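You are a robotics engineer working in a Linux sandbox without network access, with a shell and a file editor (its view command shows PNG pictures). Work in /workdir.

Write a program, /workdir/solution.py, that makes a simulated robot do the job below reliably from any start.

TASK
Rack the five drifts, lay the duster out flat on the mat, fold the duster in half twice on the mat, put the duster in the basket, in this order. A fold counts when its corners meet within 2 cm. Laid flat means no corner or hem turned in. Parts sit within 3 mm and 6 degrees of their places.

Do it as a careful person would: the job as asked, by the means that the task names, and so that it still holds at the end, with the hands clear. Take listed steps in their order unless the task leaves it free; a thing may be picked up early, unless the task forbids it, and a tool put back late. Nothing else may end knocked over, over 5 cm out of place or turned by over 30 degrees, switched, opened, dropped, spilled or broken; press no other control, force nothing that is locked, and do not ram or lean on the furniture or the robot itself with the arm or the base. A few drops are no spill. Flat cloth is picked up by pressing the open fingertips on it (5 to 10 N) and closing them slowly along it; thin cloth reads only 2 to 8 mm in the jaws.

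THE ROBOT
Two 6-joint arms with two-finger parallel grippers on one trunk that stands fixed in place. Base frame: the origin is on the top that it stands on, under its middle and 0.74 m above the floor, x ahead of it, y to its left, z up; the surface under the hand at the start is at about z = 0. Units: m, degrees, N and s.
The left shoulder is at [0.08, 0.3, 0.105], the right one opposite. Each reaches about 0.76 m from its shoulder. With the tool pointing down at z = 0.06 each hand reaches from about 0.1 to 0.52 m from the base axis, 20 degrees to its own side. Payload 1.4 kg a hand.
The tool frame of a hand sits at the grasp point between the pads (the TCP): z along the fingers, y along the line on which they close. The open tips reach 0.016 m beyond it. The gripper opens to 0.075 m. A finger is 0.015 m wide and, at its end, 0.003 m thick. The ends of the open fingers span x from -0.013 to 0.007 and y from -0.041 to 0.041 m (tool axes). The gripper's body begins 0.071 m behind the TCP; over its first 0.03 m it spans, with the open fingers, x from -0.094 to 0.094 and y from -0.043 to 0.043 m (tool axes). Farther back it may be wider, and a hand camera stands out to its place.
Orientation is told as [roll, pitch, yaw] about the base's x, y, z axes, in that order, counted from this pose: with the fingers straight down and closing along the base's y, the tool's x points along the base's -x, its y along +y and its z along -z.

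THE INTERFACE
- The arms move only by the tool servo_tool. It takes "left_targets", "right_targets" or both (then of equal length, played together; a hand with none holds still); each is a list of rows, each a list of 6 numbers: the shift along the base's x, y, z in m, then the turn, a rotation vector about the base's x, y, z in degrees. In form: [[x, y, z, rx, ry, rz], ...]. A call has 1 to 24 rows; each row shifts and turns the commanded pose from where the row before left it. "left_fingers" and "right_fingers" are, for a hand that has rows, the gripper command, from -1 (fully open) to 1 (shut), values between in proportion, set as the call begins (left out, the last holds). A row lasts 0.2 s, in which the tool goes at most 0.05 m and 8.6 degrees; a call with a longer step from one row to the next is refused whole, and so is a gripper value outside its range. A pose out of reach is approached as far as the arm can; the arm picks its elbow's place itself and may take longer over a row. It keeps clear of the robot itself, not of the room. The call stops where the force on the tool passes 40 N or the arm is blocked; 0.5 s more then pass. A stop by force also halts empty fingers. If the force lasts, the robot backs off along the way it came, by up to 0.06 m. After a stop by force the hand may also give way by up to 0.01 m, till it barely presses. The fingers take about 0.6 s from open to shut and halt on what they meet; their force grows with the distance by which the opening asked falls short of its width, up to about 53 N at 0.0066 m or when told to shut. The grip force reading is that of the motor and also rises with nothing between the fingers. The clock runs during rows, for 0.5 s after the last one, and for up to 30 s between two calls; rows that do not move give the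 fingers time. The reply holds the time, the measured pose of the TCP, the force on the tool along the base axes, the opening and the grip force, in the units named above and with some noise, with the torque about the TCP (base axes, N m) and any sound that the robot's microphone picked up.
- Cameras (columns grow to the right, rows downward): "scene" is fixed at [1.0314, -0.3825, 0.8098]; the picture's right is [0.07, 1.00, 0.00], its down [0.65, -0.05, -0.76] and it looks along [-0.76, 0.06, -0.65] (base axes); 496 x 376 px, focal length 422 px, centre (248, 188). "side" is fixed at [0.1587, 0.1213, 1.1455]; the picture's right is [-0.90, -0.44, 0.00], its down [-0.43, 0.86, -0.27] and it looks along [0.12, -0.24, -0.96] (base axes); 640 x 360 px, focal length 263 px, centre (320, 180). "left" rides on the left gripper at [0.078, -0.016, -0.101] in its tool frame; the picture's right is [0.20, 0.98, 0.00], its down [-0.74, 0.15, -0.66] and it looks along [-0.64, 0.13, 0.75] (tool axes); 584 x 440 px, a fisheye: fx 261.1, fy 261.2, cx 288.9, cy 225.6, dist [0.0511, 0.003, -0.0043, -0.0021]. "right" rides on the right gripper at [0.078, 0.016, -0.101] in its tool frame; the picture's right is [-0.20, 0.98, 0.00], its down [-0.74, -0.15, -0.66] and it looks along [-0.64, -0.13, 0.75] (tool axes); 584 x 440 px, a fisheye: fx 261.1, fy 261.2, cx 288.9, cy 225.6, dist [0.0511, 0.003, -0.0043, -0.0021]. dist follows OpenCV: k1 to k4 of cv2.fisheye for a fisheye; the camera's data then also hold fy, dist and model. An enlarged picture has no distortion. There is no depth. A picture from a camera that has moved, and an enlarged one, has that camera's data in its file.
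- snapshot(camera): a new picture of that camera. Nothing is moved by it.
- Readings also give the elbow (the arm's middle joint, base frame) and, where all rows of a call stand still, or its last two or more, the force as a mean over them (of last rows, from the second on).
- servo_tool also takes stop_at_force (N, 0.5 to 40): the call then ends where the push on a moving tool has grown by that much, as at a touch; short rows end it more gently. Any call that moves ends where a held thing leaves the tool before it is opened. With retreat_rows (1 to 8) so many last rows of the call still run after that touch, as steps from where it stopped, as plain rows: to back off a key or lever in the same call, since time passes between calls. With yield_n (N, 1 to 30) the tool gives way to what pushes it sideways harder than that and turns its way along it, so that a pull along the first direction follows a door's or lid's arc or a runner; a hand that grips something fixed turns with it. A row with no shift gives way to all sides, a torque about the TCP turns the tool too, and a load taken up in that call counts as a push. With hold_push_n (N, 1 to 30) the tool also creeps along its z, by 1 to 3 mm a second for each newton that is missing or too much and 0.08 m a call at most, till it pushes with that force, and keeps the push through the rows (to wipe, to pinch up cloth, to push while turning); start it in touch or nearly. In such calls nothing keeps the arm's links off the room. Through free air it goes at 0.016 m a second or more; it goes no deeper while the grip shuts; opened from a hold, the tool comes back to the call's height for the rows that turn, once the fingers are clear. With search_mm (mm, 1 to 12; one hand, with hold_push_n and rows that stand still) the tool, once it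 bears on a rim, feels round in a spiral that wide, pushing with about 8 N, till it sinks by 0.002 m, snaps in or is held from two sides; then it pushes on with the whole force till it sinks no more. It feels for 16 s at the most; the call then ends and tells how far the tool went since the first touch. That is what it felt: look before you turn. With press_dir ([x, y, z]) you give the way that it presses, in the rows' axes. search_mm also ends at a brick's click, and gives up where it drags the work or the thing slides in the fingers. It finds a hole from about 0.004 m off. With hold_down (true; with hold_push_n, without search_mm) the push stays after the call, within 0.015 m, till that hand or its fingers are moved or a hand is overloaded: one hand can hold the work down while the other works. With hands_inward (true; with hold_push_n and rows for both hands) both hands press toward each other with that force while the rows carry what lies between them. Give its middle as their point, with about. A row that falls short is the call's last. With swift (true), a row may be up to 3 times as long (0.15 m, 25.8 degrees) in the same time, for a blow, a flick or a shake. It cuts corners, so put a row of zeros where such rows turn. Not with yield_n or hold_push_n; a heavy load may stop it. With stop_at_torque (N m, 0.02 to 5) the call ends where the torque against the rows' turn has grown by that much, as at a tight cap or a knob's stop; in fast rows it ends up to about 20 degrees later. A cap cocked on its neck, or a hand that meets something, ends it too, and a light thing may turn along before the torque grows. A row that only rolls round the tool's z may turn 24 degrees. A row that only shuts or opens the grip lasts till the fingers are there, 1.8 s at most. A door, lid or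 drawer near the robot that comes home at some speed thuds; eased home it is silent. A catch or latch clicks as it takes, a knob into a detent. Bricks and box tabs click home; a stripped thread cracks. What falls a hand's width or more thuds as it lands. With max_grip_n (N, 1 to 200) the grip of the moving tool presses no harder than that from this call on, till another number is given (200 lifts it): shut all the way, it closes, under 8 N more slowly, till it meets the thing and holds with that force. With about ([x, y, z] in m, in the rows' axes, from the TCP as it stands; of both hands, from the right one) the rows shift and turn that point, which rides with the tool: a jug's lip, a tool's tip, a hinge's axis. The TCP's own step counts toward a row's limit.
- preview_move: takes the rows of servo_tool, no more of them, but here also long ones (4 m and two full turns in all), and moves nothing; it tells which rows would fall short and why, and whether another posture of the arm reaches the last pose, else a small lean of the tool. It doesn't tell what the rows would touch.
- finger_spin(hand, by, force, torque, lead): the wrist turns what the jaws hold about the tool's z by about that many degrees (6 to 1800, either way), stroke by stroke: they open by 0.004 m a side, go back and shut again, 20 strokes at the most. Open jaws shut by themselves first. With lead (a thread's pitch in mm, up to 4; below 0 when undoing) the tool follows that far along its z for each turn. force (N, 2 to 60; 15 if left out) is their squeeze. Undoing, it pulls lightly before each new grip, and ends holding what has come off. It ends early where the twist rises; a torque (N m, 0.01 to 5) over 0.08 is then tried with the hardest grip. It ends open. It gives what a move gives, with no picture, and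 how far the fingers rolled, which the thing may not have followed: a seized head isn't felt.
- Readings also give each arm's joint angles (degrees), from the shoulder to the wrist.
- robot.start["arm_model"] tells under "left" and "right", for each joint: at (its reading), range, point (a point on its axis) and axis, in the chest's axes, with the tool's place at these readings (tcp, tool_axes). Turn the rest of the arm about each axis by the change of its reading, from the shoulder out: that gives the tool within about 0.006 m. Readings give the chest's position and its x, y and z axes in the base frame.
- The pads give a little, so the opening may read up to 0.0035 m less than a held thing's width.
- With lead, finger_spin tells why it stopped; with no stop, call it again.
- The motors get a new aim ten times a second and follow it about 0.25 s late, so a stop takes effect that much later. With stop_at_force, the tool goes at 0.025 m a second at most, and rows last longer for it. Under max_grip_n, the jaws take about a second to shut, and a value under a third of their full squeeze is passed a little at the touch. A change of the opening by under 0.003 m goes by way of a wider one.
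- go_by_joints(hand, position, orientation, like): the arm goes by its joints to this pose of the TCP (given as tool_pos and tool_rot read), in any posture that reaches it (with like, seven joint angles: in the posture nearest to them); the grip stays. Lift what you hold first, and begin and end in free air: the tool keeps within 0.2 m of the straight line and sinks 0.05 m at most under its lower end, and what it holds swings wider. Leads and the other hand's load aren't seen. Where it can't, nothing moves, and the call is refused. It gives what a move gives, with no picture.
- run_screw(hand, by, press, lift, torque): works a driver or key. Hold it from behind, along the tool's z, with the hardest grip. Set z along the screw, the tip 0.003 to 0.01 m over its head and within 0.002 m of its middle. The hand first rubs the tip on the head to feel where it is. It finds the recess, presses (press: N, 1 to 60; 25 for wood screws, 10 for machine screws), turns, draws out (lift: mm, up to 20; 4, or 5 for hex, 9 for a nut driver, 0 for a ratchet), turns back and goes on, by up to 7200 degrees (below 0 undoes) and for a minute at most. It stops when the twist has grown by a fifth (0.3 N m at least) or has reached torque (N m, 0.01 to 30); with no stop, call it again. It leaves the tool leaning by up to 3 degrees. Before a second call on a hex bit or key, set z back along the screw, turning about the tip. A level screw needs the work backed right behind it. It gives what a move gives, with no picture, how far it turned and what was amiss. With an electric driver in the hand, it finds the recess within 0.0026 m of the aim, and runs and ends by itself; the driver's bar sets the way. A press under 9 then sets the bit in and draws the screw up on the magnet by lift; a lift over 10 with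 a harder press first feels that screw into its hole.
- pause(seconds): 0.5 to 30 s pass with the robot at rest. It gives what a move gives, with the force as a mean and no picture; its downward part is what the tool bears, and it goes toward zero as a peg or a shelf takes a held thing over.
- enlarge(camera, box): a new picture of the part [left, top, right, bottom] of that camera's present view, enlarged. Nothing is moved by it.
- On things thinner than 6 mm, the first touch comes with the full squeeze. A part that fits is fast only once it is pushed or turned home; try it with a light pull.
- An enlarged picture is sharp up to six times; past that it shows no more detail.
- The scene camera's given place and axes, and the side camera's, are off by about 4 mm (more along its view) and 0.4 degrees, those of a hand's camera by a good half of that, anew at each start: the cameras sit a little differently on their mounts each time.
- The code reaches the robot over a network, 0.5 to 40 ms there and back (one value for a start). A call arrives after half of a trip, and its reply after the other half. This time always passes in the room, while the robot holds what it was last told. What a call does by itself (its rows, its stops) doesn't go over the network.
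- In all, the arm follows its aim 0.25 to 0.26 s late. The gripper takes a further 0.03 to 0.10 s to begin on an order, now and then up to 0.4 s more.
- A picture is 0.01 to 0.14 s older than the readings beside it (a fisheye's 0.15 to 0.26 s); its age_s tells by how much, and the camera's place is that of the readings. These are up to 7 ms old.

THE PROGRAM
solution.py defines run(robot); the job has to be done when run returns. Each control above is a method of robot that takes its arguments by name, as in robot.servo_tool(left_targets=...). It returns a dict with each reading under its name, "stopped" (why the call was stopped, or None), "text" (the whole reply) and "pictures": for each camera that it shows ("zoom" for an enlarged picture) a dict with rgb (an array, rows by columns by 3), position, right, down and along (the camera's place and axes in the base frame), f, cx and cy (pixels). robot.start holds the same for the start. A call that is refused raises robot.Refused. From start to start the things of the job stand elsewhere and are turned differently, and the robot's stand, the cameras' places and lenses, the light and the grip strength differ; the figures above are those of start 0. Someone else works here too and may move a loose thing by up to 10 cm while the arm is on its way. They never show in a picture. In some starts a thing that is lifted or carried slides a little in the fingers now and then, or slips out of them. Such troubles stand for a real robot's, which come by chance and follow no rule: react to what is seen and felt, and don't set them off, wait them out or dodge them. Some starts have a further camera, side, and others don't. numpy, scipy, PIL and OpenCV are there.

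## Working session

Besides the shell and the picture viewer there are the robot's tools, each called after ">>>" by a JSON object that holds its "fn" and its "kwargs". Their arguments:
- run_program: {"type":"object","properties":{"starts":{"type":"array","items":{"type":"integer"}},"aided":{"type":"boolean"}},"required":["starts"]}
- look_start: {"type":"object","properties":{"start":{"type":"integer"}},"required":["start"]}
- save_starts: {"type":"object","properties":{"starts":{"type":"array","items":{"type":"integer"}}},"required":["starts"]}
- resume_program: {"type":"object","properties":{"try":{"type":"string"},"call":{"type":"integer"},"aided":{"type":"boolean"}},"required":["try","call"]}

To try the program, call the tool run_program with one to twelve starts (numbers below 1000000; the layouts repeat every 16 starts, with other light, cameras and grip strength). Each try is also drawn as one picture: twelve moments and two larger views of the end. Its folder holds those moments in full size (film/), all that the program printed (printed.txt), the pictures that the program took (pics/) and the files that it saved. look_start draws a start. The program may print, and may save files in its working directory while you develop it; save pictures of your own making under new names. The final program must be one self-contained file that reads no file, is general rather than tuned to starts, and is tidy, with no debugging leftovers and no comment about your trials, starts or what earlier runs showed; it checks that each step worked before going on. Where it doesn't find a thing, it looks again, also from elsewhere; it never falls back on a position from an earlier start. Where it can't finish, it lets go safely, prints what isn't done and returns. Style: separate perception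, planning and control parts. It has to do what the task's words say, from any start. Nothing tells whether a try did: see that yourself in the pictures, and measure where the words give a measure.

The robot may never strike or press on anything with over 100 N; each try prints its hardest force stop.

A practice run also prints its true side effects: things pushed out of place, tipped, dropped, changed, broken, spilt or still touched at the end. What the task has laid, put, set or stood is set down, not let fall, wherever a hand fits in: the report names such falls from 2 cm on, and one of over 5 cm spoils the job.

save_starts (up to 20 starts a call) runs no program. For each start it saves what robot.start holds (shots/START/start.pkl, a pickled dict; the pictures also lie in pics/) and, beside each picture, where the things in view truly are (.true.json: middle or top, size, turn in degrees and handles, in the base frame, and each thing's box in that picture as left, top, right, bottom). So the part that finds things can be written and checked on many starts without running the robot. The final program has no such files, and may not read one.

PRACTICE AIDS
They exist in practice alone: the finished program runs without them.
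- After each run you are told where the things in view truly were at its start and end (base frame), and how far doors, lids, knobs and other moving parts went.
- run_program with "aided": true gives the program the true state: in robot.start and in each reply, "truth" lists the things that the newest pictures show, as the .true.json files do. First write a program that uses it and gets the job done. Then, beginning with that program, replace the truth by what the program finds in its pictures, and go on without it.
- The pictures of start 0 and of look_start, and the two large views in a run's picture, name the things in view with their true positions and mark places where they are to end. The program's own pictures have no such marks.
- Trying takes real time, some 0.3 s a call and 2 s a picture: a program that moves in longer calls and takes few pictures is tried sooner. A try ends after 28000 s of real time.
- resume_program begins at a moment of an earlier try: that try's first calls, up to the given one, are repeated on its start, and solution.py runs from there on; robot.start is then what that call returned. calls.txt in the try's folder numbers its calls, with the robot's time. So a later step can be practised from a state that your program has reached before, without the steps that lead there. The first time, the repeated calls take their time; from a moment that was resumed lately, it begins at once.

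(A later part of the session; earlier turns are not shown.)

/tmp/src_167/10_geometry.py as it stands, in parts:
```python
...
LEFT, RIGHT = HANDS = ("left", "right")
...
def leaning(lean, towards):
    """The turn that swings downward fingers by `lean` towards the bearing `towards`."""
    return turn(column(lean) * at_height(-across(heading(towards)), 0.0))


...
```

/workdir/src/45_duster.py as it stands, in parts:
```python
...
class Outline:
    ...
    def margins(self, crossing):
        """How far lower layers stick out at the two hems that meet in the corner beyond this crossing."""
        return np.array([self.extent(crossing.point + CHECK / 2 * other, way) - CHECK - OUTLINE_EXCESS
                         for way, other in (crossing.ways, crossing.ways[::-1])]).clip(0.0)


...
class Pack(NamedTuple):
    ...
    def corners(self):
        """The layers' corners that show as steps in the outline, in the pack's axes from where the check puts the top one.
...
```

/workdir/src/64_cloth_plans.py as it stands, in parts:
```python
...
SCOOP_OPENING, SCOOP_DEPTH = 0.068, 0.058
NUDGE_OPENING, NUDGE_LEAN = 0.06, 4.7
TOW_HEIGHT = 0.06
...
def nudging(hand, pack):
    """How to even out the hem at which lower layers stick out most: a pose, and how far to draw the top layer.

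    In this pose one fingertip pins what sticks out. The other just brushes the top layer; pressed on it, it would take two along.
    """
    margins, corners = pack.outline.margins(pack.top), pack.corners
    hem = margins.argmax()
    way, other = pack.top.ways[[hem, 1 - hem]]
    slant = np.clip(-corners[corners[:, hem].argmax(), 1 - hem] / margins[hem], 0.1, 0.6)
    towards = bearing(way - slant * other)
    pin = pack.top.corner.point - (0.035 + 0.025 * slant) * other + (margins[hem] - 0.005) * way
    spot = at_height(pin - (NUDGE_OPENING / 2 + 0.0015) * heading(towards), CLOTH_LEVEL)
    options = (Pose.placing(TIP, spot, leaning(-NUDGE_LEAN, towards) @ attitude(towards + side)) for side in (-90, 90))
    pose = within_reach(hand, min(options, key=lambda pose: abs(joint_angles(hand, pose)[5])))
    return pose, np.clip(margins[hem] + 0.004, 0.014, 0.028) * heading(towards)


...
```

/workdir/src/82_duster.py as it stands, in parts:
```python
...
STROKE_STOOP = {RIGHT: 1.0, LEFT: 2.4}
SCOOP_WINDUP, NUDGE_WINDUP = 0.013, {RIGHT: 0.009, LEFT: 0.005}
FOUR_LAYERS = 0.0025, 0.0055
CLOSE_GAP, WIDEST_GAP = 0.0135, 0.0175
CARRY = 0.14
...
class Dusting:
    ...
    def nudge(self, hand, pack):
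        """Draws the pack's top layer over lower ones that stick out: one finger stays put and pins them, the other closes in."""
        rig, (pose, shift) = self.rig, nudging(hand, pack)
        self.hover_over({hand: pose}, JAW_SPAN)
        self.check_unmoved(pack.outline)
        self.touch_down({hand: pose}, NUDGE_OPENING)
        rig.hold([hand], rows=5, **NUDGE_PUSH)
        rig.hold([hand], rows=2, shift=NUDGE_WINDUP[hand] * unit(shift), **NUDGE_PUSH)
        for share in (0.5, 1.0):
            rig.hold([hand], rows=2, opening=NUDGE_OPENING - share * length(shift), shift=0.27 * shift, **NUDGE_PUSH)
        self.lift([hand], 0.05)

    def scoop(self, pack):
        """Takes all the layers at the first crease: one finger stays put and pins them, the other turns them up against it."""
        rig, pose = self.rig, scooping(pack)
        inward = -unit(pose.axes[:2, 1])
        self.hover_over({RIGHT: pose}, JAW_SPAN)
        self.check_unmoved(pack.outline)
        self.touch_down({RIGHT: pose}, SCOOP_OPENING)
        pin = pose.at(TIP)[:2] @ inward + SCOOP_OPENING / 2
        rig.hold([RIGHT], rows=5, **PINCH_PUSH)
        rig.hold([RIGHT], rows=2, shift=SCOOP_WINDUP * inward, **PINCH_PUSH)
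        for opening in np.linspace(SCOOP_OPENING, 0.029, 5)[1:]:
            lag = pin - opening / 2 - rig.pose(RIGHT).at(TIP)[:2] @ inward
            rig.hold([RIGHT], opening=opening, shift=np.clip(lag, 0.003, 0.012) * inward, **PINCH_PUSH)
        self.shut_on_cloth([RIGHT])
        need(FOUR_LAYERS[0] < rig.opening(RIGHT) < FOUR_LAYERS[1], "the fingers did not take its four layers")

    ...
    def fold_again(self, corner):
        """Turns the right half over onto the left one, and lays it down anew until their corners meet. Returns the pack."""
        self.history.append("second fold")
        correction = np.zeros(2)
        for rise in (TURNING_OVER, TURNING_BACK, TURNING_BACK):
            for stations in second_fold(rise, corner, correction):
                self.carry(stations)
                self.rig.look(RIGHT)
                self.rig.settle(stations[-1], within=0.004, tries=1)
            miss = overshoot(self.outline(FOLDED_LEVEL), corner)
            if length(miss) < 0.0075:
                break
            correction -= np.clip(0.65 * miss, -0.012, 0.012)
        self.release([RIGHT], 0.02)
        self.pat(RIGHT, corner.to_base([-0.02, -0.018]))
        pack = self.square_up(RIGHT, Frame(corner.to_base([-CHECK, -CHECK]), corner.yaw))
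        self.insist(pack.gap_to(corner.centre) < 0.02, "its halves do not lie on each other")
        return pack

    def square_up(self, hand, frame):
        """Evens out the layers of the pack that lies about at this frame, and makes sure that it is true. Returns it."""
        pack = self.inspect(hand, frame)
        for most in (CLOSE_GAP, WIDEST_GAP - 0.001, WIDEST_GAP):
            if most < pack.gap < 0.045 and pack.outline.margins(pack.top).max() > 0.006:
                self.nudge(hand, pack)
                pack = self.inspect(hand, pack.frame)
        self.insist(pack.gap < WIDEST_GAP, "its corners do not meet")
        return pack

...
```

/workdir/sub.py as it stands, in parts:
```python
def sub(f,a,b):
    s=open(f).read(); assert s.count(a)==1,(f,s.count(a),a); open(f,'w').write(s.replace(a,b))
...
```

```bash
cd /workdir; cat src/45_duster.py; cat src/70_control.py; cat mk; cat exp/k0* exp/m1* exp/w0* exp/g0* exp/r0*
```

```text
# ======================================================================================
# Perception: the duster
# ======================================================================================

DUSTER_SIDE = 0.31
CHECK = DUSTER_SIDE / 4
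CLOTH_LEVEL, FOLDED_LEVEL = MAT_TOP + 0.002, MAT_TOP + 0.005
OUTLINE_EXCESS = 0.002
TIP_RADIUS = 0.035


def is_duster(rgb):
    return (yellowness(rgb) > 0.27) & (greenness(rgb) < 0.02)


def duster_mask(views, places, z, witnesses=1):
    """Where at level z enough views show the duster, and none shows the mat or the table."""
    seen = bare = 0
    for view in views:
        rgb, shown = view.look_up(at_height(places, z))
        seen, bare = seen + (shown & is_duster(rgb)), bare + (shown & ~is_duster(rgb) & (rgb[..., 0] < 150))
    return (seen >= witnesses) & (bare == 0)


def red_lines(views, chart, level):
    """How strongly each cell of the chart shows a line of the duster's check; sharp and steep views count most."""
    points, total, weights = at_height(chart.places(), level + 0.002), 0.0, 1e-6
    for view in views:
        rgb, shown = view.look_up(points)
        cloth = 1.0 * ndimage.binary_erosion(shown & is_duster(rgb), iterations=2)
        fine, broad = (ndimage.gaussian_filter(cloth * greenness(rgb), blur) / (ndimage.gaussian_filter(cloth, blur) + 1e-6)
                       for blur in np.array([0.001, 0.005]) / chart.cell)
        pixels = np.abs(np.linalg.det(np.stack(np.gradient(view.project(points), chart.cell, axis=(0, 1)), axis=-1)))
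        slant = length(points[..., :2] - view.position[:2]) / view.position[2]
        weight = cloth * pixels / (1 + pixels * (0.002 * slant) ** 2)
        total, weights = total + weight * (broad - fine), weights + weight
    return total / weights


class Tip(NamedTuple):
    """A point where the outline sticks out. Cloth covers a quarter of a disc round a right-angled one."""
    point: np.ndarray
    inward: np.ndarray
    cover: float = 0.5
    rim_index: int = 0

    def deeper(self, depth):
        return self._replace(point=self.point + depth * self.inward)


class Crossing(NamedTuple):
    """Where two lines of the check cross, and the ways in which they run."""
    point: np.ndarray
    ways: np.ndarray

    @property
    def corner(self):
        """The corner that lies one square of the check farther on."""
        return Tip(self.point + CHECK * self.ways.sum(axis=0), -unit(self.ways.sum(axis=0)), 0.25)


class Outline:
    """The duster as seen from above."""

    def __init__(self, chart, mask, views, level):
        self.chart, self.mask, self.views, self.level = chart, mask, views, level
        self.cells = chart.places()[mask]
        self.middle = self.cells.mean(axis=0)
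        self.area = len(self.cells) * (chart.cell / DUSTER_SIDE) ** 2
        pixels = max(cv2.findContours(mask.astype(np.uint8), cv2.RETR_EXTERNAL, cv2.CHAIN_APPROX_NONE)[0], key=len)[:, 0]
        self.rim = chart.place(pixels)
        disc = length(Chart.around(np.zeros(2), TIP_RADIUS, chart.cell).places()) < TIP_RADIUS
        cover = read_at(mean_over(mask, disc), pixels) + np.linspace(0, 1e-5, len(pixels))
        sharpest = (cover == ndimage.minimum_filter1d(cover, int(0.07 / chart.cell), mode="wrap")) & (cover < 0.46)
        self.tips = [Tip(self.rim[i], self.inward_at(self.rim[i]), cover[i], i) for i in np.flatnonzero(sharpest)]

    def inward_at(self, point):
        return unit(self.cells[length(self.cells - point) < 1.3 * TIP_RADIUS].mean(axis=0) - point)

    def rim_between(self, first, second):
        """The shorter stretch of the rim from one tip to another."""
        steps = int(wrap(second.rim_index - first.rim_index, len(self.rim)))
        return self.rim.take(first.rim_index + np.sign(steps) * np.arange(abs(steps) + 1), axis=0, mode="wrap")

    def bend_between(self, first, second):
        """How far the rim strays from the straight line between two tips."""
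        return np.abs((self.rim_between(first, second) - first.point) @ across(unit(second.point - first.point))).max()

    def outermost(self, outward):
        """The point of the rim that lies farthest towards this bearing, or one for each of many."""
        return self.rim[np.argmax(self.rim @ heading(outward).T, axis=0)]

    def reach(self, corner, within=0.035):
        """How far the rim near one of its corners reaches along both axes of a frame that lies there."""
        rim = corner.to_local(self.rim)
        return rim[length(rim) < length(rim).min() + within].max(axis=0)

    def height_at(self, outward):
        """How high the corner that points to this bearing stands: where the sight lines to it meet. Zero unless two views show it."""
        places, sights = at_height(Chart.around(self.outermost(outward), 0.04, 0.0005).places(), self.level), []
        for view in self.views:
            rgb, shown = view.look_up(places)
            cloth = places[ndimage.binary_opening(shown & is_duster(rgb), iterations=2)]
            if shown.mean() > 0.9 and len(cloth):
                reach = cloth[:, :2] @ heading(outward)
                ray = unit(cloth[reach > reach.max() - 0.0015].mean(axis=0) - view.position)
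                sights.append((np.eye(3) - np.outer(ray, ray)) @ np.column_stack([np.eye(3), view.position]))
        return np.linalg.solve(*np.hsplit(sum(sights), [3]))[2, 0] if len(sights) > 1 else 0.0

    def sides(self):
        """The width and the length of the smallest rectangle round the outline."""
        return np.sort(cv2.minAreaRect((1000 * self.rim).astype(np.float32))[1]) / 1000

    def tip_towards(self, outward):
        index = np.argmax(self.rim @ heading(outward))
        return min(self.tips, key=lambda tip: abs(wrap(tip.rim_index - index, len(self.rim))))

    def nearest_inside(self, point, depth):
        """The place nearest to a point among those that lie this deep within the outline."""
        depths = ndimage.distance_transform_edt(self.mask)[self.mask] * self.chart.cell
        return self.cells[np.argmin(length(self.cells - point) + 10 * np.maximum(depth - depths, 0.0))]

    def yaw(self):
        """How far the check is turned."""
        lines = red_lines(self.views, Chart.around(self.middle, 0.13, 0.001), self.level)
        slope = ndimage.gaussian_filter(lines, 1.5, order=(1, 0)) + 1j * ndimage.gaussian_filter(lines, 1.5, order=(0, 1))
        return np.angle(np.sum(slope ** 4 / (np.abs(slope) ** 2 + 1e-12)), deg=True) / 4

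    def crossing_near(self, place, yaw):
        """The crossing of the check that lies nearest to a place, with its lines running on about along and across `yaw`; or None."""
        chart, window = Chart.around(place, 0.12, 0.001), Chart.around(np.zeros(2), 0.04, 0.001).places()
        lines = np.minimum(red_lines(self.views, chart, self.level), 0.05)
        ways = heading(yaw + np.array([[0.0], [90.0]]) + np.arange(-24, 25))
        scores = np.array([[mean_over(lines, np.exp(-(window @ across(way) / 0.001) ** 2) * (length(window) < 0.04))
                            for way in fan[::2]] for fan in ways])
        near = np.abs(Frame(place, yaw).to_local(chart.places())).max(axis=-1) < CHECK / 2
        strength = near * np.sqrt(scores.max(axis=1).clip(0.0).prod(axis=0))
        if strength.max() < 0.01:
            return None
        point = chart.places()[np.unravel_index(strength.argmax(), strength.shape)]
        rays = sum(read_at(lines, chart.pixel(point + step * ways)) for step in np.arange(0.01, 0.068, 0.002))
        return Crossing(point, ways[[0, 1], ndimage.gaussian_filter1d(rays, 1.5).argmax(axis=1)])

    def corner_crossing(self, corner, outward):
        """The upper layer's last crossing before a corner of the outline that points to this bearing; or None."""
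        return self.crossing_near(corner - 1.7 * CHECK * heading(outward), outward - 45)

    def extent(self, start, way):
        """How far the outline goes on from a place within it."""
        cells = Frame(start, bearing(way)).to_local(self.cells)
        return np.sum((cells[:, 0] > 0) * np.maximum(1 - np.abs(cells[:, 1]) / 0.015, 0.0)) * self.chart.cell ** 2 / 0.015

    def margins(self, crossing):
        """How far lower layers stick out at the two hems that meet in the corner beyond this crossing."""
        return np.array([self.extent(crossing.point + CHECK / 2 * other, way) - CHECK - OUTLINE_EXCESS
                         for way, other in (crossing.ways, crossing.ways[::-1])]).clip(0.0)


def cloth_chart(mat):
    return Chart(mat.frame.centre - [0.27, 0.36], mat.frame.centre + [0.27, 0.62], 0.0015)


def find_duster(views, mat, rack, level=CLOTH_LEVEL):
    """The duster's outline in these views, or None."""
    chart = cloth_chart(mat)
    places = chart.places()
    mask = duster_mask(views, places, level)
    for z in (0.012, 0.02):
        mask |= duster_mask(views, places, z, witnesses=3)
    mask &= (rack.beyond(places) > 0.012) & (places[..., 0] < mat.table_rim)
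    mask = ndimage.binary_opening(ndimage.binary_fill_holes(ndimage.binary_closing(mask, iterations=2)))
    labels, count = ndimage.label(mask)
    sizes = np.bincount(labels[mask], minlength=1)
    return Outline(chart, labels == sizes.argmax(), views, level) if sizes.max() * chart.cell ** 2 > 0.004 else None


def has_moved(before, after, mat):
    """Whether the duster has left one place for another between two views of a fixed camera."""
    places = at_height(cloth_chart(mat).places()[::2, ::2], CLOTH_LEVEL)
    (then, shown_then), (now, shown_now) = before.look_up(places), after.look_up(places)
    change = ndimage.binary_erosion(shown_then & shown_now, iterations=4) * (1 * is_duster(now) - is_duster(then))
    return all(ndimage.binary_erosion(change == sign).sum() > 25 for sign in (-1, 1))


def line_offset(view, pose, opening):
    """How far along the tool's y a line of the check lies from the middle between the open fingertips, which stand on the cloth."""
    offsets = np.linspace(-0.016, 0.016, 65)

    def colours(x, y, z):
        strip = box_points(x + np.linspace(-0.002, 0.002, 5), y + offsets, (z,))
        return view.look_up(pose.position + strip.reshape(5, -1, 3) @ pose.axes.T)[0].mean(axis=0)

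    edges = sum(side * ndimage.gaussian_filter1d(colours(0.004, -side * opening / 2, 0.009)[:, 0], 2, order=1) for side in (-1, 1))
    redness = ndimage.gaussian_filter1d(greenness(colours(*TIP)), 3, order=2, mode="nearest")
    return offsets[redness.argmax()] - offsets[edges.argmax()]


def square_corners(outline):
    """For each corner of an open duster: where its hems would meet, and how far the cloth falls short of that."""
    corners = []
    for outward in outline.yaw() + np.arange(45, 360, 90):
        tip = Frame(outline.outermost(outward), outward - 45)
        reach = outline.reach(tip, 0.05)
        corners.append((Tip(tip.to_base(reach), -heading(outward), 0.25), reach @ heading(45)))
    return corners


def is_spread(outline, lacking=0.0165):
    """Whether the outline is the full square, with no hem missing and no corner lacking this much."""
    return outline.area > 1.005 and outline.sides()[0] > 0.305 and all(short < lacking for _, short in square_corners(outline))


def curled_corners(outline):
    """The corners that curl up, if that is all that is amiss with the duster."""
    return [tip for tip, short in square_corners(outline) if short > 0.0105] if is_spread(outline, 0.03) else []


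def lies_right_way(outline):
    """Whether the two red hems of an open duster meet at its near left or its far right corner.

    Those two corners are the stiff ones of the weave: they do not curl up where the folds hide them.
    """
    chart, red = Chart.around(outline.middle, 0.22, 0.001), []
    lines = ndimage.maximum_filter(red_lines(outline.views, chart, outline.level), 9)
    for outward in heading(outline.yaw() + np.array([90, 180, 270, 360])):
        out, along = Frame(outline.middle, bearing(outward)).to_local(outline.rim).T
        hem = outline.rim[(out > 0) & (np.abs(along) < 0.35 * np.ptp(along))]
        red.append(np.median(read_at(lines, chart.pixel(hem - 0.003 * outward))))
    left, near, right, far = red - np.mean(red[::2])
    return (near - 2 * far * (outline.area > 0.98)) * (left - right) > -1e-4


def layer_shift(outline):
    """How far the lower layer of a halved duster is seen to lie from the upper one; infinite unless it is halved."""
    yaw = outline.yaw()
    right, left = (outline.crossing_near(outline.middle + CHECK * heading(yaw + 2 * side), yaw + side - 45) for side in (-45, 45))
    if not (right and left and 0.47 < outline.area < 0.56):
        return np.inf
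    (right_side, right_hem), (left_hem, left_side) = outline.margins(right), outline.margins(left)
    return np.hypot(0.7 * max(right_hem, left_hem), left_side - right_side)


def open_corner(outline):
    """The left open corner of a halved duster, as a frame along its sides."""
    yaw = outline.yaw()
    tip = Frame(outline.outermost(yaw + 45), yaw)
    return Frame(tip.to_base(outline.reach(tip).clip(0.0, 0.006)), yaw)


def overshoot(outline, corner):
    """How much too far the upper half of a duster folded twice reaches past this open corner of the lower half.

    Of its layers one should just stick out at either hem. Where neither does, the check tells how far they fall short.
    """
    reach, crossing = outline.reach(corner), outline.crossing_near(corner.to_base([-CHECK, -CHECK]), corner.yaw)
    short = corner.to_local(crossing.corner.point) - [0.006, -0.015] if crossing else 2 * (corner.to_local(outline.middle) + CHECK)
    return np.where(reach > 0.003, reach - [0.004, 0.005], np.minimum(short, -0.001))


class Pack(NamedTuple):
    """The duster folded twice: its outline and the crossing on its top layer.

    The crossing's ways lead from the first and from the second crease to the hems.
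    """
    outline: Outline
    top: Crossing

    @property
    def frame(self):
        return Frame(self.top.point, bearing(self.top.ways.sum(axis=0)) - 45)

    @property
    def corners(self):
        """The layers' corners that show as steps in the outline, in the pack's axes from where the check puts the top one.

        The top one is added unless it is among them.
        """
        rim = Frame(self.top.corner.point, self.frame.yaw).to_local(ndimage.gaussian_filter1d(self.outline.rim, 0.8, axis=0, mode="wrap"))
        reach = rim @ heading(np.array([32, 58])).T
        steps = rim[(reach == ndimage.maximum_filter1d(reach, 7, axis=0, mode="wrap")).any(axis=1) & (length(rim) < 0.05)]
        return steps if np.any((steps.max(axis=1) < 0.004) & (length(steps) < 0.02)) else np.vstack([steps, np.zeros(2)])

    @property
    def gap(self):
        """How far its corners lie apart; infinite unless it is about a square of half the duster's side."""
        corners, (width, height) = self.corners, self.outline.sides() - DUSTER_SIDE / 2
        return length(corners[:, None] - corners).max() if width > -0.008 and height < 0.032 else np.inf
< truncated lines 290-384 >
...lf, rows, opening, **options):
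        """Sends each hand's rows; `opening` is None, one width for all of these hands or a width for each."""
        for hand in rows:
            options[f"{hand}_targets"] = np.asarray(rows[hand], float).tolist()
            if opening is not None:
                width = opening[hand] if isinstance(opening, dict) else opening
                options[f"{hand}_fingers"] = float(np.clip(1 - 2 * width / JAW_SPAN, -1, 1))
        return self.robot.servo_tool(**options)

    def move(self, paths, speed=FAST, opening=None, free=True, onward=False, **options):
        """Takes each hand through its poses, to end in free air or in touch. Returns whether the move ran to its end.

        A move `onward` begins at its first pose, which the hand was told before and may not have reached.
        """
        courses = {hand: np.array([self.arms[hand].angles, *map(self.arms[hand].angles_for, path)][onward:])
                   for hand, path in paths.items()}
        courses, now = timed(courses, speed), {hand: arm.read for hand, arm in self.arms.items()}
        room = gap_between_arms({**now, **{hand: tool_pose(hand, course) for hand, course in courses.items()}}).min()
        if room < min(ARM_SPARE / 3, gap_between_arms(now) - 0.005):
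            return False
        commands = in_short_rows({hand: self.arms[hand].commands_for(course) for hand, course in courses.items()})
        done, rows, shortfall = 0, len(next(iter(commands.values()))) - 1, 0.0
        while done < rows:
            reply = self.servo({hand: rows_along(hand, angles[done:done + 25]) for hand, angles in commands.items()}, opening, **options)
            short = re.search(r"out of reach.*?row (\d+).*?short by ([\d.]+) m", reply["text"])
            done = done + int(short[1]) if short else min(done + 24, rows)
            for hand, angles in commands.items():
                self.arms[hand].note_move(reply, angles[done], free and not short)
            shortfall += max(float(short[2]), 0.003) if short else 0.0
            if reply["stopped"] or shortfall > MOST_SHORTFALL:
                return False
        return True

    def line(self, *stations, speed=SLOW, **options):
        """Takes the hands straight from station to station, each a pose for every hand that moves."""
        now = self.poses()
        paths = {hand: straight(hand, now[hand], *(station[hand] for station in stations), count=2 + 6 // len(stations))
                 for hand in stations[0]}
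        return self.move(steered(paths, now), speed, **options)

    def travel(self, goals, opening=None):
        """Takes the hands to their goals, over all that lies on the table."""
        def raised(poses):
            return {hand: within_reach(hand, pose.moved(max(TRAVEL_HEIGHT - pose.at(TIP)[2], 0.0) * UP))
                    for hand, pose in poses.items()}

        now = self.poses()
        above_now, above_goals = raised({hand: now[hand] for hand in goals}), raised(goals)
        return all(self.move({hand: straight(hand, now[hand], above_now[hand], count=3) + path
                              + straight(hand, above_goals[hand], goals[hand], count=3)
                              for hand, path in paths.items()}, opening=opening)
                   for paths in swings({**now, **above_now}, above_goals))

    def withdraw(self, goals):
        """Takes the open hands to their goals; arms that are hemmed in first make room."""
        for _ in range(4):
            if self.travel(goals, JAW_SPAN):
                return
            for hand in goals:
                self.move({hand: [roomier(hand, self.poses())]}, SLOW)

    def settle(self, goals, within=0.002, tries=3):
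        """Corrects what is left between the hands, in free air, and their goals."""
        for _ in range(tries):
            off = {hand: [goal] for hand, goal in goals.items() if length(goal.at(TIP) - self.pose(hand).at(TIP)) > within}
            if not off:
                break
            self.move(off, CREEP)

    def hold(self, hands, rows=1, opening=None, shift=(0.0, 0.0), **options):
        """Keeps the hands' commands as they are, but for a level shift, for some rows. Returns whether they all ran."""
        reply = self.servo({hand: np.tile([*shift, 0, 0, 0, 0], (rows, 1)) / rows for hand in hands}, opening, **options)
        for hand in hands:
            self.arms[hand].take_readings(reply)
        return not reply["stopped"]

    def tie_to(self, slab):
        """Has all further pictures tied to this slab, or to none."""
        self.slab = slab
        for arm in self.arms.values():
            arm.error.loosen()

    def view(self, camera, picture):
        view = View(picture)
        view.hide(TRUNK_PARTS)
        for hand, arm in self.arms.items():
            view.hide(arm_parts(hand, arm.read if hand == camera else arm.pose, arm.opening, hand != camera))
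        if camera in HANDS:
            self.arms[camera].error.learn(view, self.arms[camera].read, self.slab)
        elif self.slab:
            tie(view, self.slab, view.position, np.zeros(6), np.diag(np.repeat([0.008, 1.1], 3) ** 2))
        return view

    def look(self, camera):
        return self.view(camera, self.robot.snapshot(camera=camera)["pictures"][camera])

    def look_closer(self, camera, point, radius):
        """An enlarged view of what lies within `radius` of a point."""
        whole = self.look(camera) if camera in HANDS else self.fixed[camera]
        size = np.array(whole.clear.shape[::-1])
        pixels = whole.project(point + at_height(radius * heading(np.arange(0, 360, 30)), 0.0))
        half = min((np.ptp(pixels, axis=0) / size).max(), 1.0) * size / 2
        middle = np.clip((pixels.min(axis=0) + pixels.max(axis=0)) / 2, half, size - half)
        box = np.append(middle - half, middle + half).round().astype(int).tolist()
        return self.view(camera, self.robot.enlarge(camera=camera, box=box)["pictures"]["zoom"])


def rows_along(hand, angles):
    return tool_pose(hand, angles[:-1]).step_to(tool_pose(hand, angles[1:]))


def in_short_rows(commands):
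    """Each hand's joint commands, with more put in wherever a row would be too long for the robot."""
    rows = np.array([rows_along(hand, angles) for hand, angles in commands.items()])
    pieces = 1 + np.maximum(length(rows[..., :3]) / 0.049, length(rows[..., 3:]) / 8.4).max(axis=0).astype(int)
    return {hand: np.vstack([angles[:1], *(np.linspace(a, b, n + 1)[1:] for a, b, n in zip(angles, angles[1:], pieces))])
            for hand, angles in commands.items()}
#!/bin/bash
# ./mk eN  -> dev build ; ./mk -> final build
cd /workdir
if [ -z "$1" ]; then cat src/*.py > solution.py; else cat src/*.py exp/devlib.py $(for a in "$@"; do echo exp/$a.py; done) > solution.py; fi
python3 lint.py
def ex(s): return dict(mat=s.mat.frame.__dict__,rack=s.rack.frame.__dict__)
def spread():
    t=SPY.truth.get('duster')
    if not t: return ''
    c=np.array(t['own_corners']); return ' '.join(f'{i}{j}:{1000*length(c[i]-c[j]):.0f}' for i,j in itertools.combinations(range(4),2) if length(c[i]-c[j])<0.1)+f' open {t["lies_open"]}'
PHASE=['state']
def before(cls,name):
    old=getattr(cls,name)
    def deco(f):
        def g(s,*a,**k):
            f(s,*a,**k); return old(s,*a,**k)
        setattr(cls,name,g)
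    return deco
for _n in ('flatten','fold','fold_again','stow'):
    @before(Dusting,_n)
    def _(s,*a,_n=_n): PHASE[0]='state' if _n=='flatten' else _n; log('PHASE',_n,spread())
@after(Dusting,'stow')
def _(s,r,*a): log('PHASE done',spread())
@after(Dusting,'glance')
def _(s,r,*a):
    cloth_truth('STATE'); keep(PHASE[0],s.views,**ex(s))
    if r: log('  area',round(r.area,2),mm(r.sides()),spread(),*([[(mm(t.point),round(float(t.cover),2)) for t in r.tips]] if PHASE[0]=='state' else []))
KIND=[None]
def noted(f):
    def g(*a):
        move=f(*a)
        if move: KIND[0]=move.kind; log('MOVED',move.kind,True,{h:(mm(g.spot),round(g.yaw),round(float(np.degrees(np.arccos(min(1,-g.pose.axes[2,2]))))),round(float(g.opening),3),round(g.cost)) for h,g in move.grips.items()})
        return move
    return g
laying=noted(laying); drawing_out=noted(drawing_out)
@after(Dusting,'stroke')
def _(s,r,starts,ends,*a): log('STROKED',{h:(mm(starts[h]),mm(ends[h]-starts[h]),mm(s.rig.pose(h).at(TIP)[:2]-ends[h])) for h in ends})
@after(Dusting,'shut_on_cloth')
def _(s,r,hands,*a): log('  shut',{h:(s.rig.opening(h),SPY.last[h+'_grasp_force']) for h in hands})
@before(Dusting,'shut_on_cloth')
def _(s,hands,*a):
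    log('  down',{h:(mm(s.rig.pose(h).at(TIP)),tilt(s.rig,h)) for h in hands})
_lo=line_offset
def line_offset(v,p,w):
    r=_lo(v,p,w); log('  SAY line',mm(p.at(TIP)),'x offset',mm(r*p.axes[0,1])); keep('tip',[v],pose=(p.position,p.axes)); return r
@after(Rig,'move')
def _(s,r,*a,**k):
    if STROKING[0] and k.get('free') is False: log('  drag',r,{h:(mm(s.pose(h).at(TIP)),SPY.last[h+'_wrist_force'],s.arms[h].angles.round().tolist(),s.arms[h].lead.round().tolist()) for h in a[0]})
STROKING=[0]
before(Dusting,'stroke')(lambda *a:STROKING.insert(0,1)); after(Dusting,'stroke')(lambda *a:STROKING.insert(0,0))
_ls=layer_shift
def layer_shift(o):
    r=_ls(o); rel(f'half {1000*r:.0f}'); return r
def layers(ref=None):
    t=SPY.truth.get('duster')
    if not t: return ''
    c=np.array(t['own_corners']); c=c[c[:,2].argsort()]; ref=c[:,:2].mean(axis=0) if ref is None else ref
    return f'{(1000*(c-at_height(ref,0.0))).round().astype(int).tolist()} max {round(1000*max(length(a-b) for a in c for b in c))} xy {round(1000*max(length((a-b)[:2]) for a in c for b in c))}'
_ov=overshoot
def overshoot(o,corner):
    r=_ov(o,corner); relc(f'laid {(1000*r).round()}',corner.yaw); return r
def relc(tag,yaw):
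    if not IDS or 'duster' not in SPY.truth: return log('REL',tag)
    c=np.array(SPY.truth['duster']['own_corners']); K={k:c[i] for k,i in IDS.items()}; f=lambda v:str((1000*np.append(Frame(np.zeros(2),yaw).to_local(v[:2]),v[2])).round().astype(int).tolist()).replace(' ','')
    log('REL',tag,'B',f(K['B']-K['A']),'C',f(K['C']-K['A']),'D',f(K['D']-K['A']),'D-C',f(K['D']-K['C']),'max',round(1000*max(length(a-b) for a in c for b in c)))
@after(Dusting,'inspect')
def _(s,r,hand,frame):
    keep('over_'+hand,s.views[::-1],yaw=frame.yaw,ids=dict(IDS),**ex(s)); relc(f"{'mat' if hand==RIGHT else 'basket'} gap {1000*r.gap:.0f} sb {1000*r.setback:.0f}",r.frame.yaw)
@after(Dusting,'scoop')
def _(s,r,pack): s.rig.look('scene'); relc(f'scooped {s.rig.opening(RIGHT)}',pack.frame.yaw)
IDS={}
def rel(tag=''):
    if 'duster' not in SPY.truth: return
    c=np.array(SPY.truth['duster']['own_corners'])
    if tag=='flat': IDS.update({k:int(np.argmax(c[:,:2]@d)) for k,d in zip('ABCD',([-1,1],[1,1],[1,-1],[-1,-1]))})
    if not IDS: return
    A,B,C,D=(1000*c[IDS[k]] for k in 'ABCD'); f=lambda v:str(np.array(v).round().astype(int).tolist()).replace(' ','')
    log('REL',tag,''.join(str(IDS[k]) for k in 'ABCD'),'A',f(A),'B-A',f(B-A),'D-C',f(D-C),'D-A',f(D-A),'z',f([A[2],B[2],C[2],D[2]]),'AC-BD',round(length(A-C)-length(B-D)),'max',round(1000*max(length(a-b) for a in c for b in c)))
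before(Dusting,'fold')(lambda *a:rel('flat'))

NUDGING=[0]
@before(Dusting,'nudge')
def _(s,hand,pack): NUDGING[:]=[1,None,nudging(hand,pack)[1],pack.frame.yaw,[]]
@after(Rig,'hold')
def _(s,r,hands,*a,**k):
    if NUDGING[0]:
        h=list(hands)[0]; p=s.pose(h).at(TIP)[:2]
        if NUDGING[1] is None: NUDGING[1]=p
        NUDGING[4].append(f"{1000*(p-NUDGING[1])@unit(NUDGING[2]):.0f}/{np.degrees(s.pose(h).axes[2,1]):.1f}/{SPY.last[h+'_wrist_force'][2]:.0f}")
@after(Dusting,'nudge')
def _(s,r,hand,pack): NUDGING[0]=0; log('REL  nudge m',mm(pack.outline.margins(pack.top)),'dir',round(wrap(bearing(NUDGING[2])-NUDGING[3])),*NUDGING[4])
def main(robot): real_run(robot)
@before(Dusting,'survey')
def _(s,*a):
    if SPY.t>950 and PHASE[0]=='state': raise GiveUp('time')
def zoom(D,tag='z',r=0.2,cams=('scene',),p=None):
    p=at_height(flat_place(D.mat)+[0.06,0],0.04) if p is None else p
    for c in cams: keep(tag,[D.rig.look_closer(c,p,r)])
    cloth_truth(tag); log(spread())
def setup(robot):
    rig=Rig(robot)
    mat=find_slab(Mat,rig.look_closer('scene',np.array([0.22,-0.25,0]),0.35),Chart.around(np.array([0.22,-0.25]),0.35,0.005)) or Mat(Frame(np.array(SPY.truth['mat']['top'][:2]),0.0)); rig.tie_to(mat)
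    rack=Rack(Frame(mat.frame.centre+[-0.005,-0.335],0.0))
    return Dusting(rig,mat,rack)
def racked(robot):
    rig=Rig(robot); rack=search_for(rig,Rack,np.array([0.24,-0.6]),0.24,(-88,-40,-65))
    try:
        if not globals().get('SKIP'): Racking(rig,rack).run()
    except GiveUp as e: print('Not racked',e)
    log('RACKED')
    return Dusting(rig,search_for(rig,Mat,np.array([0.22,-0.25]),0.35,(-47,0,30)),rack)
def corner_tips(o):
    """near-right, far-right, far-left, near-left"""
    return [max(o.tips,key=lambda t:t.point@d) for d in ([-1,-1],[1,-1],[1,1],[-1,1])]
def peek(D,tag='peek'): keep(tag,[D.rig.look_closer('scene',at_height(D.mat.frame.centre+[0.08,0],0.05),0.27)],mat=D.mat.frame.__dict__); cloth_truth(tag)
@after(Rig,"hold")
def _(s,r,hands,*a,**k):
    if 'hold_push_n' in k and k.get('opening') is None: log('  press',{h:(mm(s.pose(h).at(TIP)),SPY.last[h+'_wrist_force'][2],tilt(s,h)) for h in hands})
def tilt(rig,h): return round(float(np.degrees(rig.pose(h).axes[2,1])),1)
def true_drift(i,rack):
    t=SPY.truth.get(DRIFT_NAMES[i]+' bearing drift')
    if t and 'mat' in SPY.truth: return at_height(rack.frame.to_base(np.array(t['centre'][:2])-SPY.truth['mat']['top'][:2]+[0.005,0.335]),t['centre'][2]),t['tilt']
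    return np.full(3,np.nan),None
mm=lambda v:(1000*np.asarray(v)).round(1).tolist()
def after(cls,name):
    old=getattr(cls,name)
    def deco(f):
        def g(s,*a,**k):
            r=old(s,*a,**k); f(s,r,*a,**k); return r
        setattr(cls,name,g)
    return deco
_print=print
def print(*a,**k):
    if 'file' in k or str(a[0]).startswith(('real','CRASH','Not','Done')): _print(*a,**k)
    if 'file' not in k: log('SAY',*a)
@after(Racking,'survey')
def _(s,r): log('SURVEY',s.rack.filled*1,[(i,round(1000*float(np.nan_to_num(length(d.centre-true_drift(i,s.rack)[0])))),round(float(np.degrees(np.arccos(d.axis[2]))))) for i,d in s.drifts.items() if not s.rack.filled[i]])
@after(Racking,'between_fingers')
def _(s,r,d,doubt):
    P=s.rig.pose(RIGHT); t,tl=true_drift(d.index,s.rack); b=(r or d.in_tool(P)).in_base(P)
    log('  FING',d.index,'NONE' if r is None else '','chg',mm(b.foot-d.foot),'err',mm(b.centre-t),'tilt',tl,round(float(np.degrees(np.arccos(min(1,b.axis[2])))),1),'slant',round(slant(b.in_tool(P))),'head',mm(b.in_tool(P).head))
@after(Rig,'line')
def _(s,r,*a,**k):
    R=globals().get('RK')
    if R and R.held and k.get('speed')==CREEP: log('  DOWN',mm(R.held.in_base(s.pose(RIGHT)).foot-at_height(R.rack.socket(R.held.index),0)),SPY.last['right_wrist_force'])
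@after(Racking,'__init__')
def _(s,r,*a): globals()['RK']=s
```

```bash
cd /workdir; python3 - <<'E'
from sub import *
P='src/64_cloth_plans.py'; D='src/82_duster.py'; V='src/45_duster.py'
sub(P,'NUDGE_OPENING, NUDGE_LEAN = 0.06, 4.7','NUDGE_OPENING, NUDGE_LEAN = 0.06, {RIGHT: 4.3, LEFT: 3.2}')
sub(P,'leaning(-NUDGE_LEAN, towards)','leaning(-NUDGE_LEAN[hand], towards)')
sub(P,'slant = np.clip(-corners[corners[:, hem].argmax(), 1 - hem] / margins[hem], 0.1, 0.6)','slant = np.clip(-0.7 * corners[corners[:, hem].argmax(), 1 - hem] / margins[hem], -0.3, 0.4)')
sub(P,'np.clip(margins[hem] + 0.004, 0.014, 0.028)','np.clip(margins[hem] + 0.007, 0.02, 0.027)')
sub(V,'- [0.006, -0.015] if crossing','- [0.006, -0.021] if crossing')
sub(V,'reach - [0.004, 0.005]','reach - [0.004, 0.002]')
sub(D,'correction = np.zeros(2)','correction = np.array([0.0, -0.007])')
sub(D,'SCOOP_WINDUP, NUDGE_WINDUP = 0.013, {RIGHT: 0.009, LEFT: 0.005}','SCOOP_WINDUP, NUDGE_WINDUP, NUDGE_FOLLOW = 0.013, {RIGHT: 0.009, LEFT: 0.003}, {RIGHT: 0.28, LEFT: 0.19}\nSCOOP_STEPS = 0.058, 0.048, 0.039, 0.029, 0.019, 0.01')
sub(D,'shift=0.27 * shift','shift=NUDGE_FOLLOW[hand] * shift')
sub(D,'for opening in np.linspace(SCOOP_OPENING, 0.029, 5)[1:]:','for opening in SCOOP_STEPS:')
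sub(D,'CLOSE_GAP, WIDEST_GAP = 0.0135, 0.0175','WIDEST_GAP = 0.0175\nNUDGED_GAPS = {RIGHT: (0.0135, 0.016, WIDEST_GAP), LEFT: (0.0165, WIDEST_GAP)}')
sub(D,'for most in (CLOSE_GAP, WIDEST_GAP - 0.001, WIDEST_GAP):','for most in NUDGED_GAPS[hand]:')
E
cat exp/n9.py; cat var; ./var n9 "X=1"; sed -n 285,305p src/45_duster.py; sed -n 55,80p src/70_control.py
```

```text
VAR=dict(CLOSE_GAP=0.0145)
def main(robot):
    D=setup(robot); IDS.update(zip('ABCD',map(int,VAR.get('ids','2103'))))
    t=SPY.truth['duster']; c=np.array(t['centre'][:2]); looker=LEFT if D.mat.beyond(c)>0 else RIGHT
    globals().update(VAR)
    pack=D.square_up(looker,Frame(c,bearing(np.array(t['own_corners']).mean(axis=0)[:2]-c)-45))
    if looker==RIGHT: D.stow(D.take_up(pack))
#!/bin/bash
# ./var file "k=v,..."  : sets VAR in exp/file and builds
cd /workdir; sed -i "s/^VAR=dict(.*/VAR=dict($2)/" exp/$1.py; ./mk r0 g0 k0 w0 $3 $1
    @property
    def gap(self):
        """How far its corners lie apart; infinite unless it is about a square of half the duster's side."""
        corners, (width, height) = self.corners, self.outline.sides() - DUSTER_SIDE / 2
        return length(corners[:, None] - corners).max() if width > -0.008 and height < 0.032 else np.inf

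    @property
    def setback(self):
        """How far the lower half sticks out at the first crease, and so falls short at the hem, where it is hidden."""
        onward, aside = self.top.ways
        return self.outline.extent(self.top.point + 0.6 * CHECK * aside, -onward) - CHECK - OUTLINE_EXCESS

    def gap_to(self, point):
        """How far its corners lie from a hidden one."""
        return length(Frame(self.top.corner.point, self.frame.yaw).to_base(self.corners) - point).max()


def find_pack(outline, yaw):
    """The pack within this outline, whose first crease faces away from about this bearing; or None."""
    top = outline and outline.crossing_near(outline.middle, yaw)
    return top and Pack(outline, top)
        if free and self.free:
            turned_back = (lead * lead_before < -0.2 * self.lag ** 2) & ((self.angles - before) * lead > 0.1 * self.lag)
            self.lag = np.clip(self.lag + 0.4 * turned_back * (np.abs(lead) - self.lag), 0.6 * JOINT_LAG, 1.4 * JOINT_LAG)
        self.lead, self.free = np.clip(lead, -self.lag, self.lag) if free else lead, free


class Rig:
    """The robot, moved in true poses and giving pictures that are tied to the table."""

    def __init__(self, robot):
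        self.robot = robot
        self.arms = {hand: Arm(hand, robot.start) for hand in HANDS}
        self.fixed = {name: View(picture) for name, picture in robot.start["pictures"].items() if name not in HANDS}
        self.slab = None

    def pose(self, hand):
        return self.arms[hand].pose

    def poses(self):
        return {hand: self.pose(hand) for hand in HANDS}

    def opening(self, hand):
        return self.arms[hand].opening

    def servo(self, rows, opening, **options):
        """Sends each hand's rows; `opening` is None, one width for all of these hands or a width for each."""
```

>>> {"fn": "resume_program", "kwargs": {"try": "162_start194", "call": 407, "aided": true}}

```text
start 194: the program ran to its end; ended at 670 s after 125 calls; force stops 0; side effects: none; picture: runs/176_start194/film.png
truly, at the start (base frame, m): red bearing drift middle [0.355, -0.641, 0.025], turned 169.0 degrees; purple bearing drift middle [0.279, -0.804, 0.025], turned -100.0 degrees; blue bearing drift middle [0.417, -0.64, 0.025], turned -56.0 degrees; green bearing drift middle [0.401, -0.736, 0.025], turned -115.0 degrees; orange bearing drift middle [0.352, -0.593, 0.025], turned -52.0 degrees; duster middle [0.257, -0.333, 0.027], its own corners [[0.227, -0.379, 0.005], [0.162, -0.323, 0.005], [0.284, -0.336, 0.065], [0.33, -0.383, 0.004]], 20% lying open; mat top [0.22, -0.3, 0.003], turned 90.0 degrees; cloth basket top [0.294, 0.088, 0.004], turned 102.0 degrees; basket middle [0.294, 0.088, 0.02], turned 102.0 degrees; clipboard middle [-0.105, -0.72, 0.009], turned 176.0 degrees
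truly, at the end (base frame, m): red bearing drift middle [0.227, -0.683, 0.033], turned 155.0 degrees; purple bearing drift middle [0.227, -0.635, 0.033], turned -94.0 degrees; blue bearing drift middle [0.227, -0.587, 0.033], turned -73.0 degrees; green bearing drift middle [0.175, -0.663, 0.033], turned -140.0 degrees; orange bearing drift middle [0.175, -0.607, 0.033], turned -53.0 degrees; duster middle [0.293, 0.085, 0.01], its own corners [[0.383, 0.022, 0.005], [0.368, 0.017, 0.006], [0.362, 0.003, 0.005], [0.365, 0.029, 0.012]], 25% lying open; mat top [0.22, -0.3, 0.003], turned 90.0 degrees; cloth basket top [0.294, 0.088, 0.004], turned 102.0 degrees; basket middle [0.294, 0.088, 0.02], turned 102.0 degrees
CRASH Mishap('its corners do not meet') [('stow', 2442), ('square_up', 2421), ('insist', 2134), ('need', 1943)]
real 179 cpu 9
```

```bash
cd /workdir; ./rl
```

```text
11:18:47
#8] mat gap 33 sb 12 B [1,-2,1] C [-8,11,2] D [10,-13,0] D-C [18,-25,-2] max 31
#18]  nudge m [0.0, 23.5] dir 112 0/-3.6/9 2/-3.6/6 9/-3.5/2 13/-4.3/4
#23] mat gap 24 sb 4 B [-3,5,0] C [-13,18,0] D [-2,5,1] D-C [11,-13,1] max 22
#36]  nudge m [0.0, 7.7] dir 112 0/-3.8/9 2/-3.9/8 5/-4.4/6 9/-4.9/4
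#41] mat gap 25 sb 8 B [-3,5,1] C [-8,17,0] D [3,3,2] D-C [11,-14,2] max 19
#53]  nudge m [0.0, 14.4] dir 111 0/-4.2/9 1/-5.2/9 8/-5.3/3 11/-5.7/4
#58] mat gap 13 sb 4 B [-3,6,0] C [-8,19,0] D [-2,12,3] D-C [6,-7,3] max 21
#79] scooped 0.0051 B [-7,1,1] C [-10,15,0] D [-18,-1,6] D-C [-8,-16,6] max 19
#91] basket gap 30 sb -26 B [-15,8,1] C [-18,22,0] D [-36,9,7] D-C [-18,-13,7] max 38
#103]  nudge m [25.9, 12.9] dir -18 0/2.9/6 1/2.9/6 3/2.8/4 7/2.7/7
#108] basket gap 28 sb -16 B [-15,6,1] C [-19,21,0] D [-27,3,7] D-C [-8,-18,7] max 28
#120]  nudge m [13.1, 11.5] dir -18 0/3.1/7 1/3.1/6 2/3.1/2 4/3.1/3
#125] basket gap 30 sb -18 B [-14,7,1] C [-18,22,0] D [-26,4,7] D-C [-8,-18,7] max 28
#125] Traceback (most recent call last):
#125] SAY CRASH Mishap('its corners do not meet') [('stow', 2442), ('square_up', 2421), ('insist', 2134), ('need', 1943)]
#125] SAY real 179 cpu 9
```

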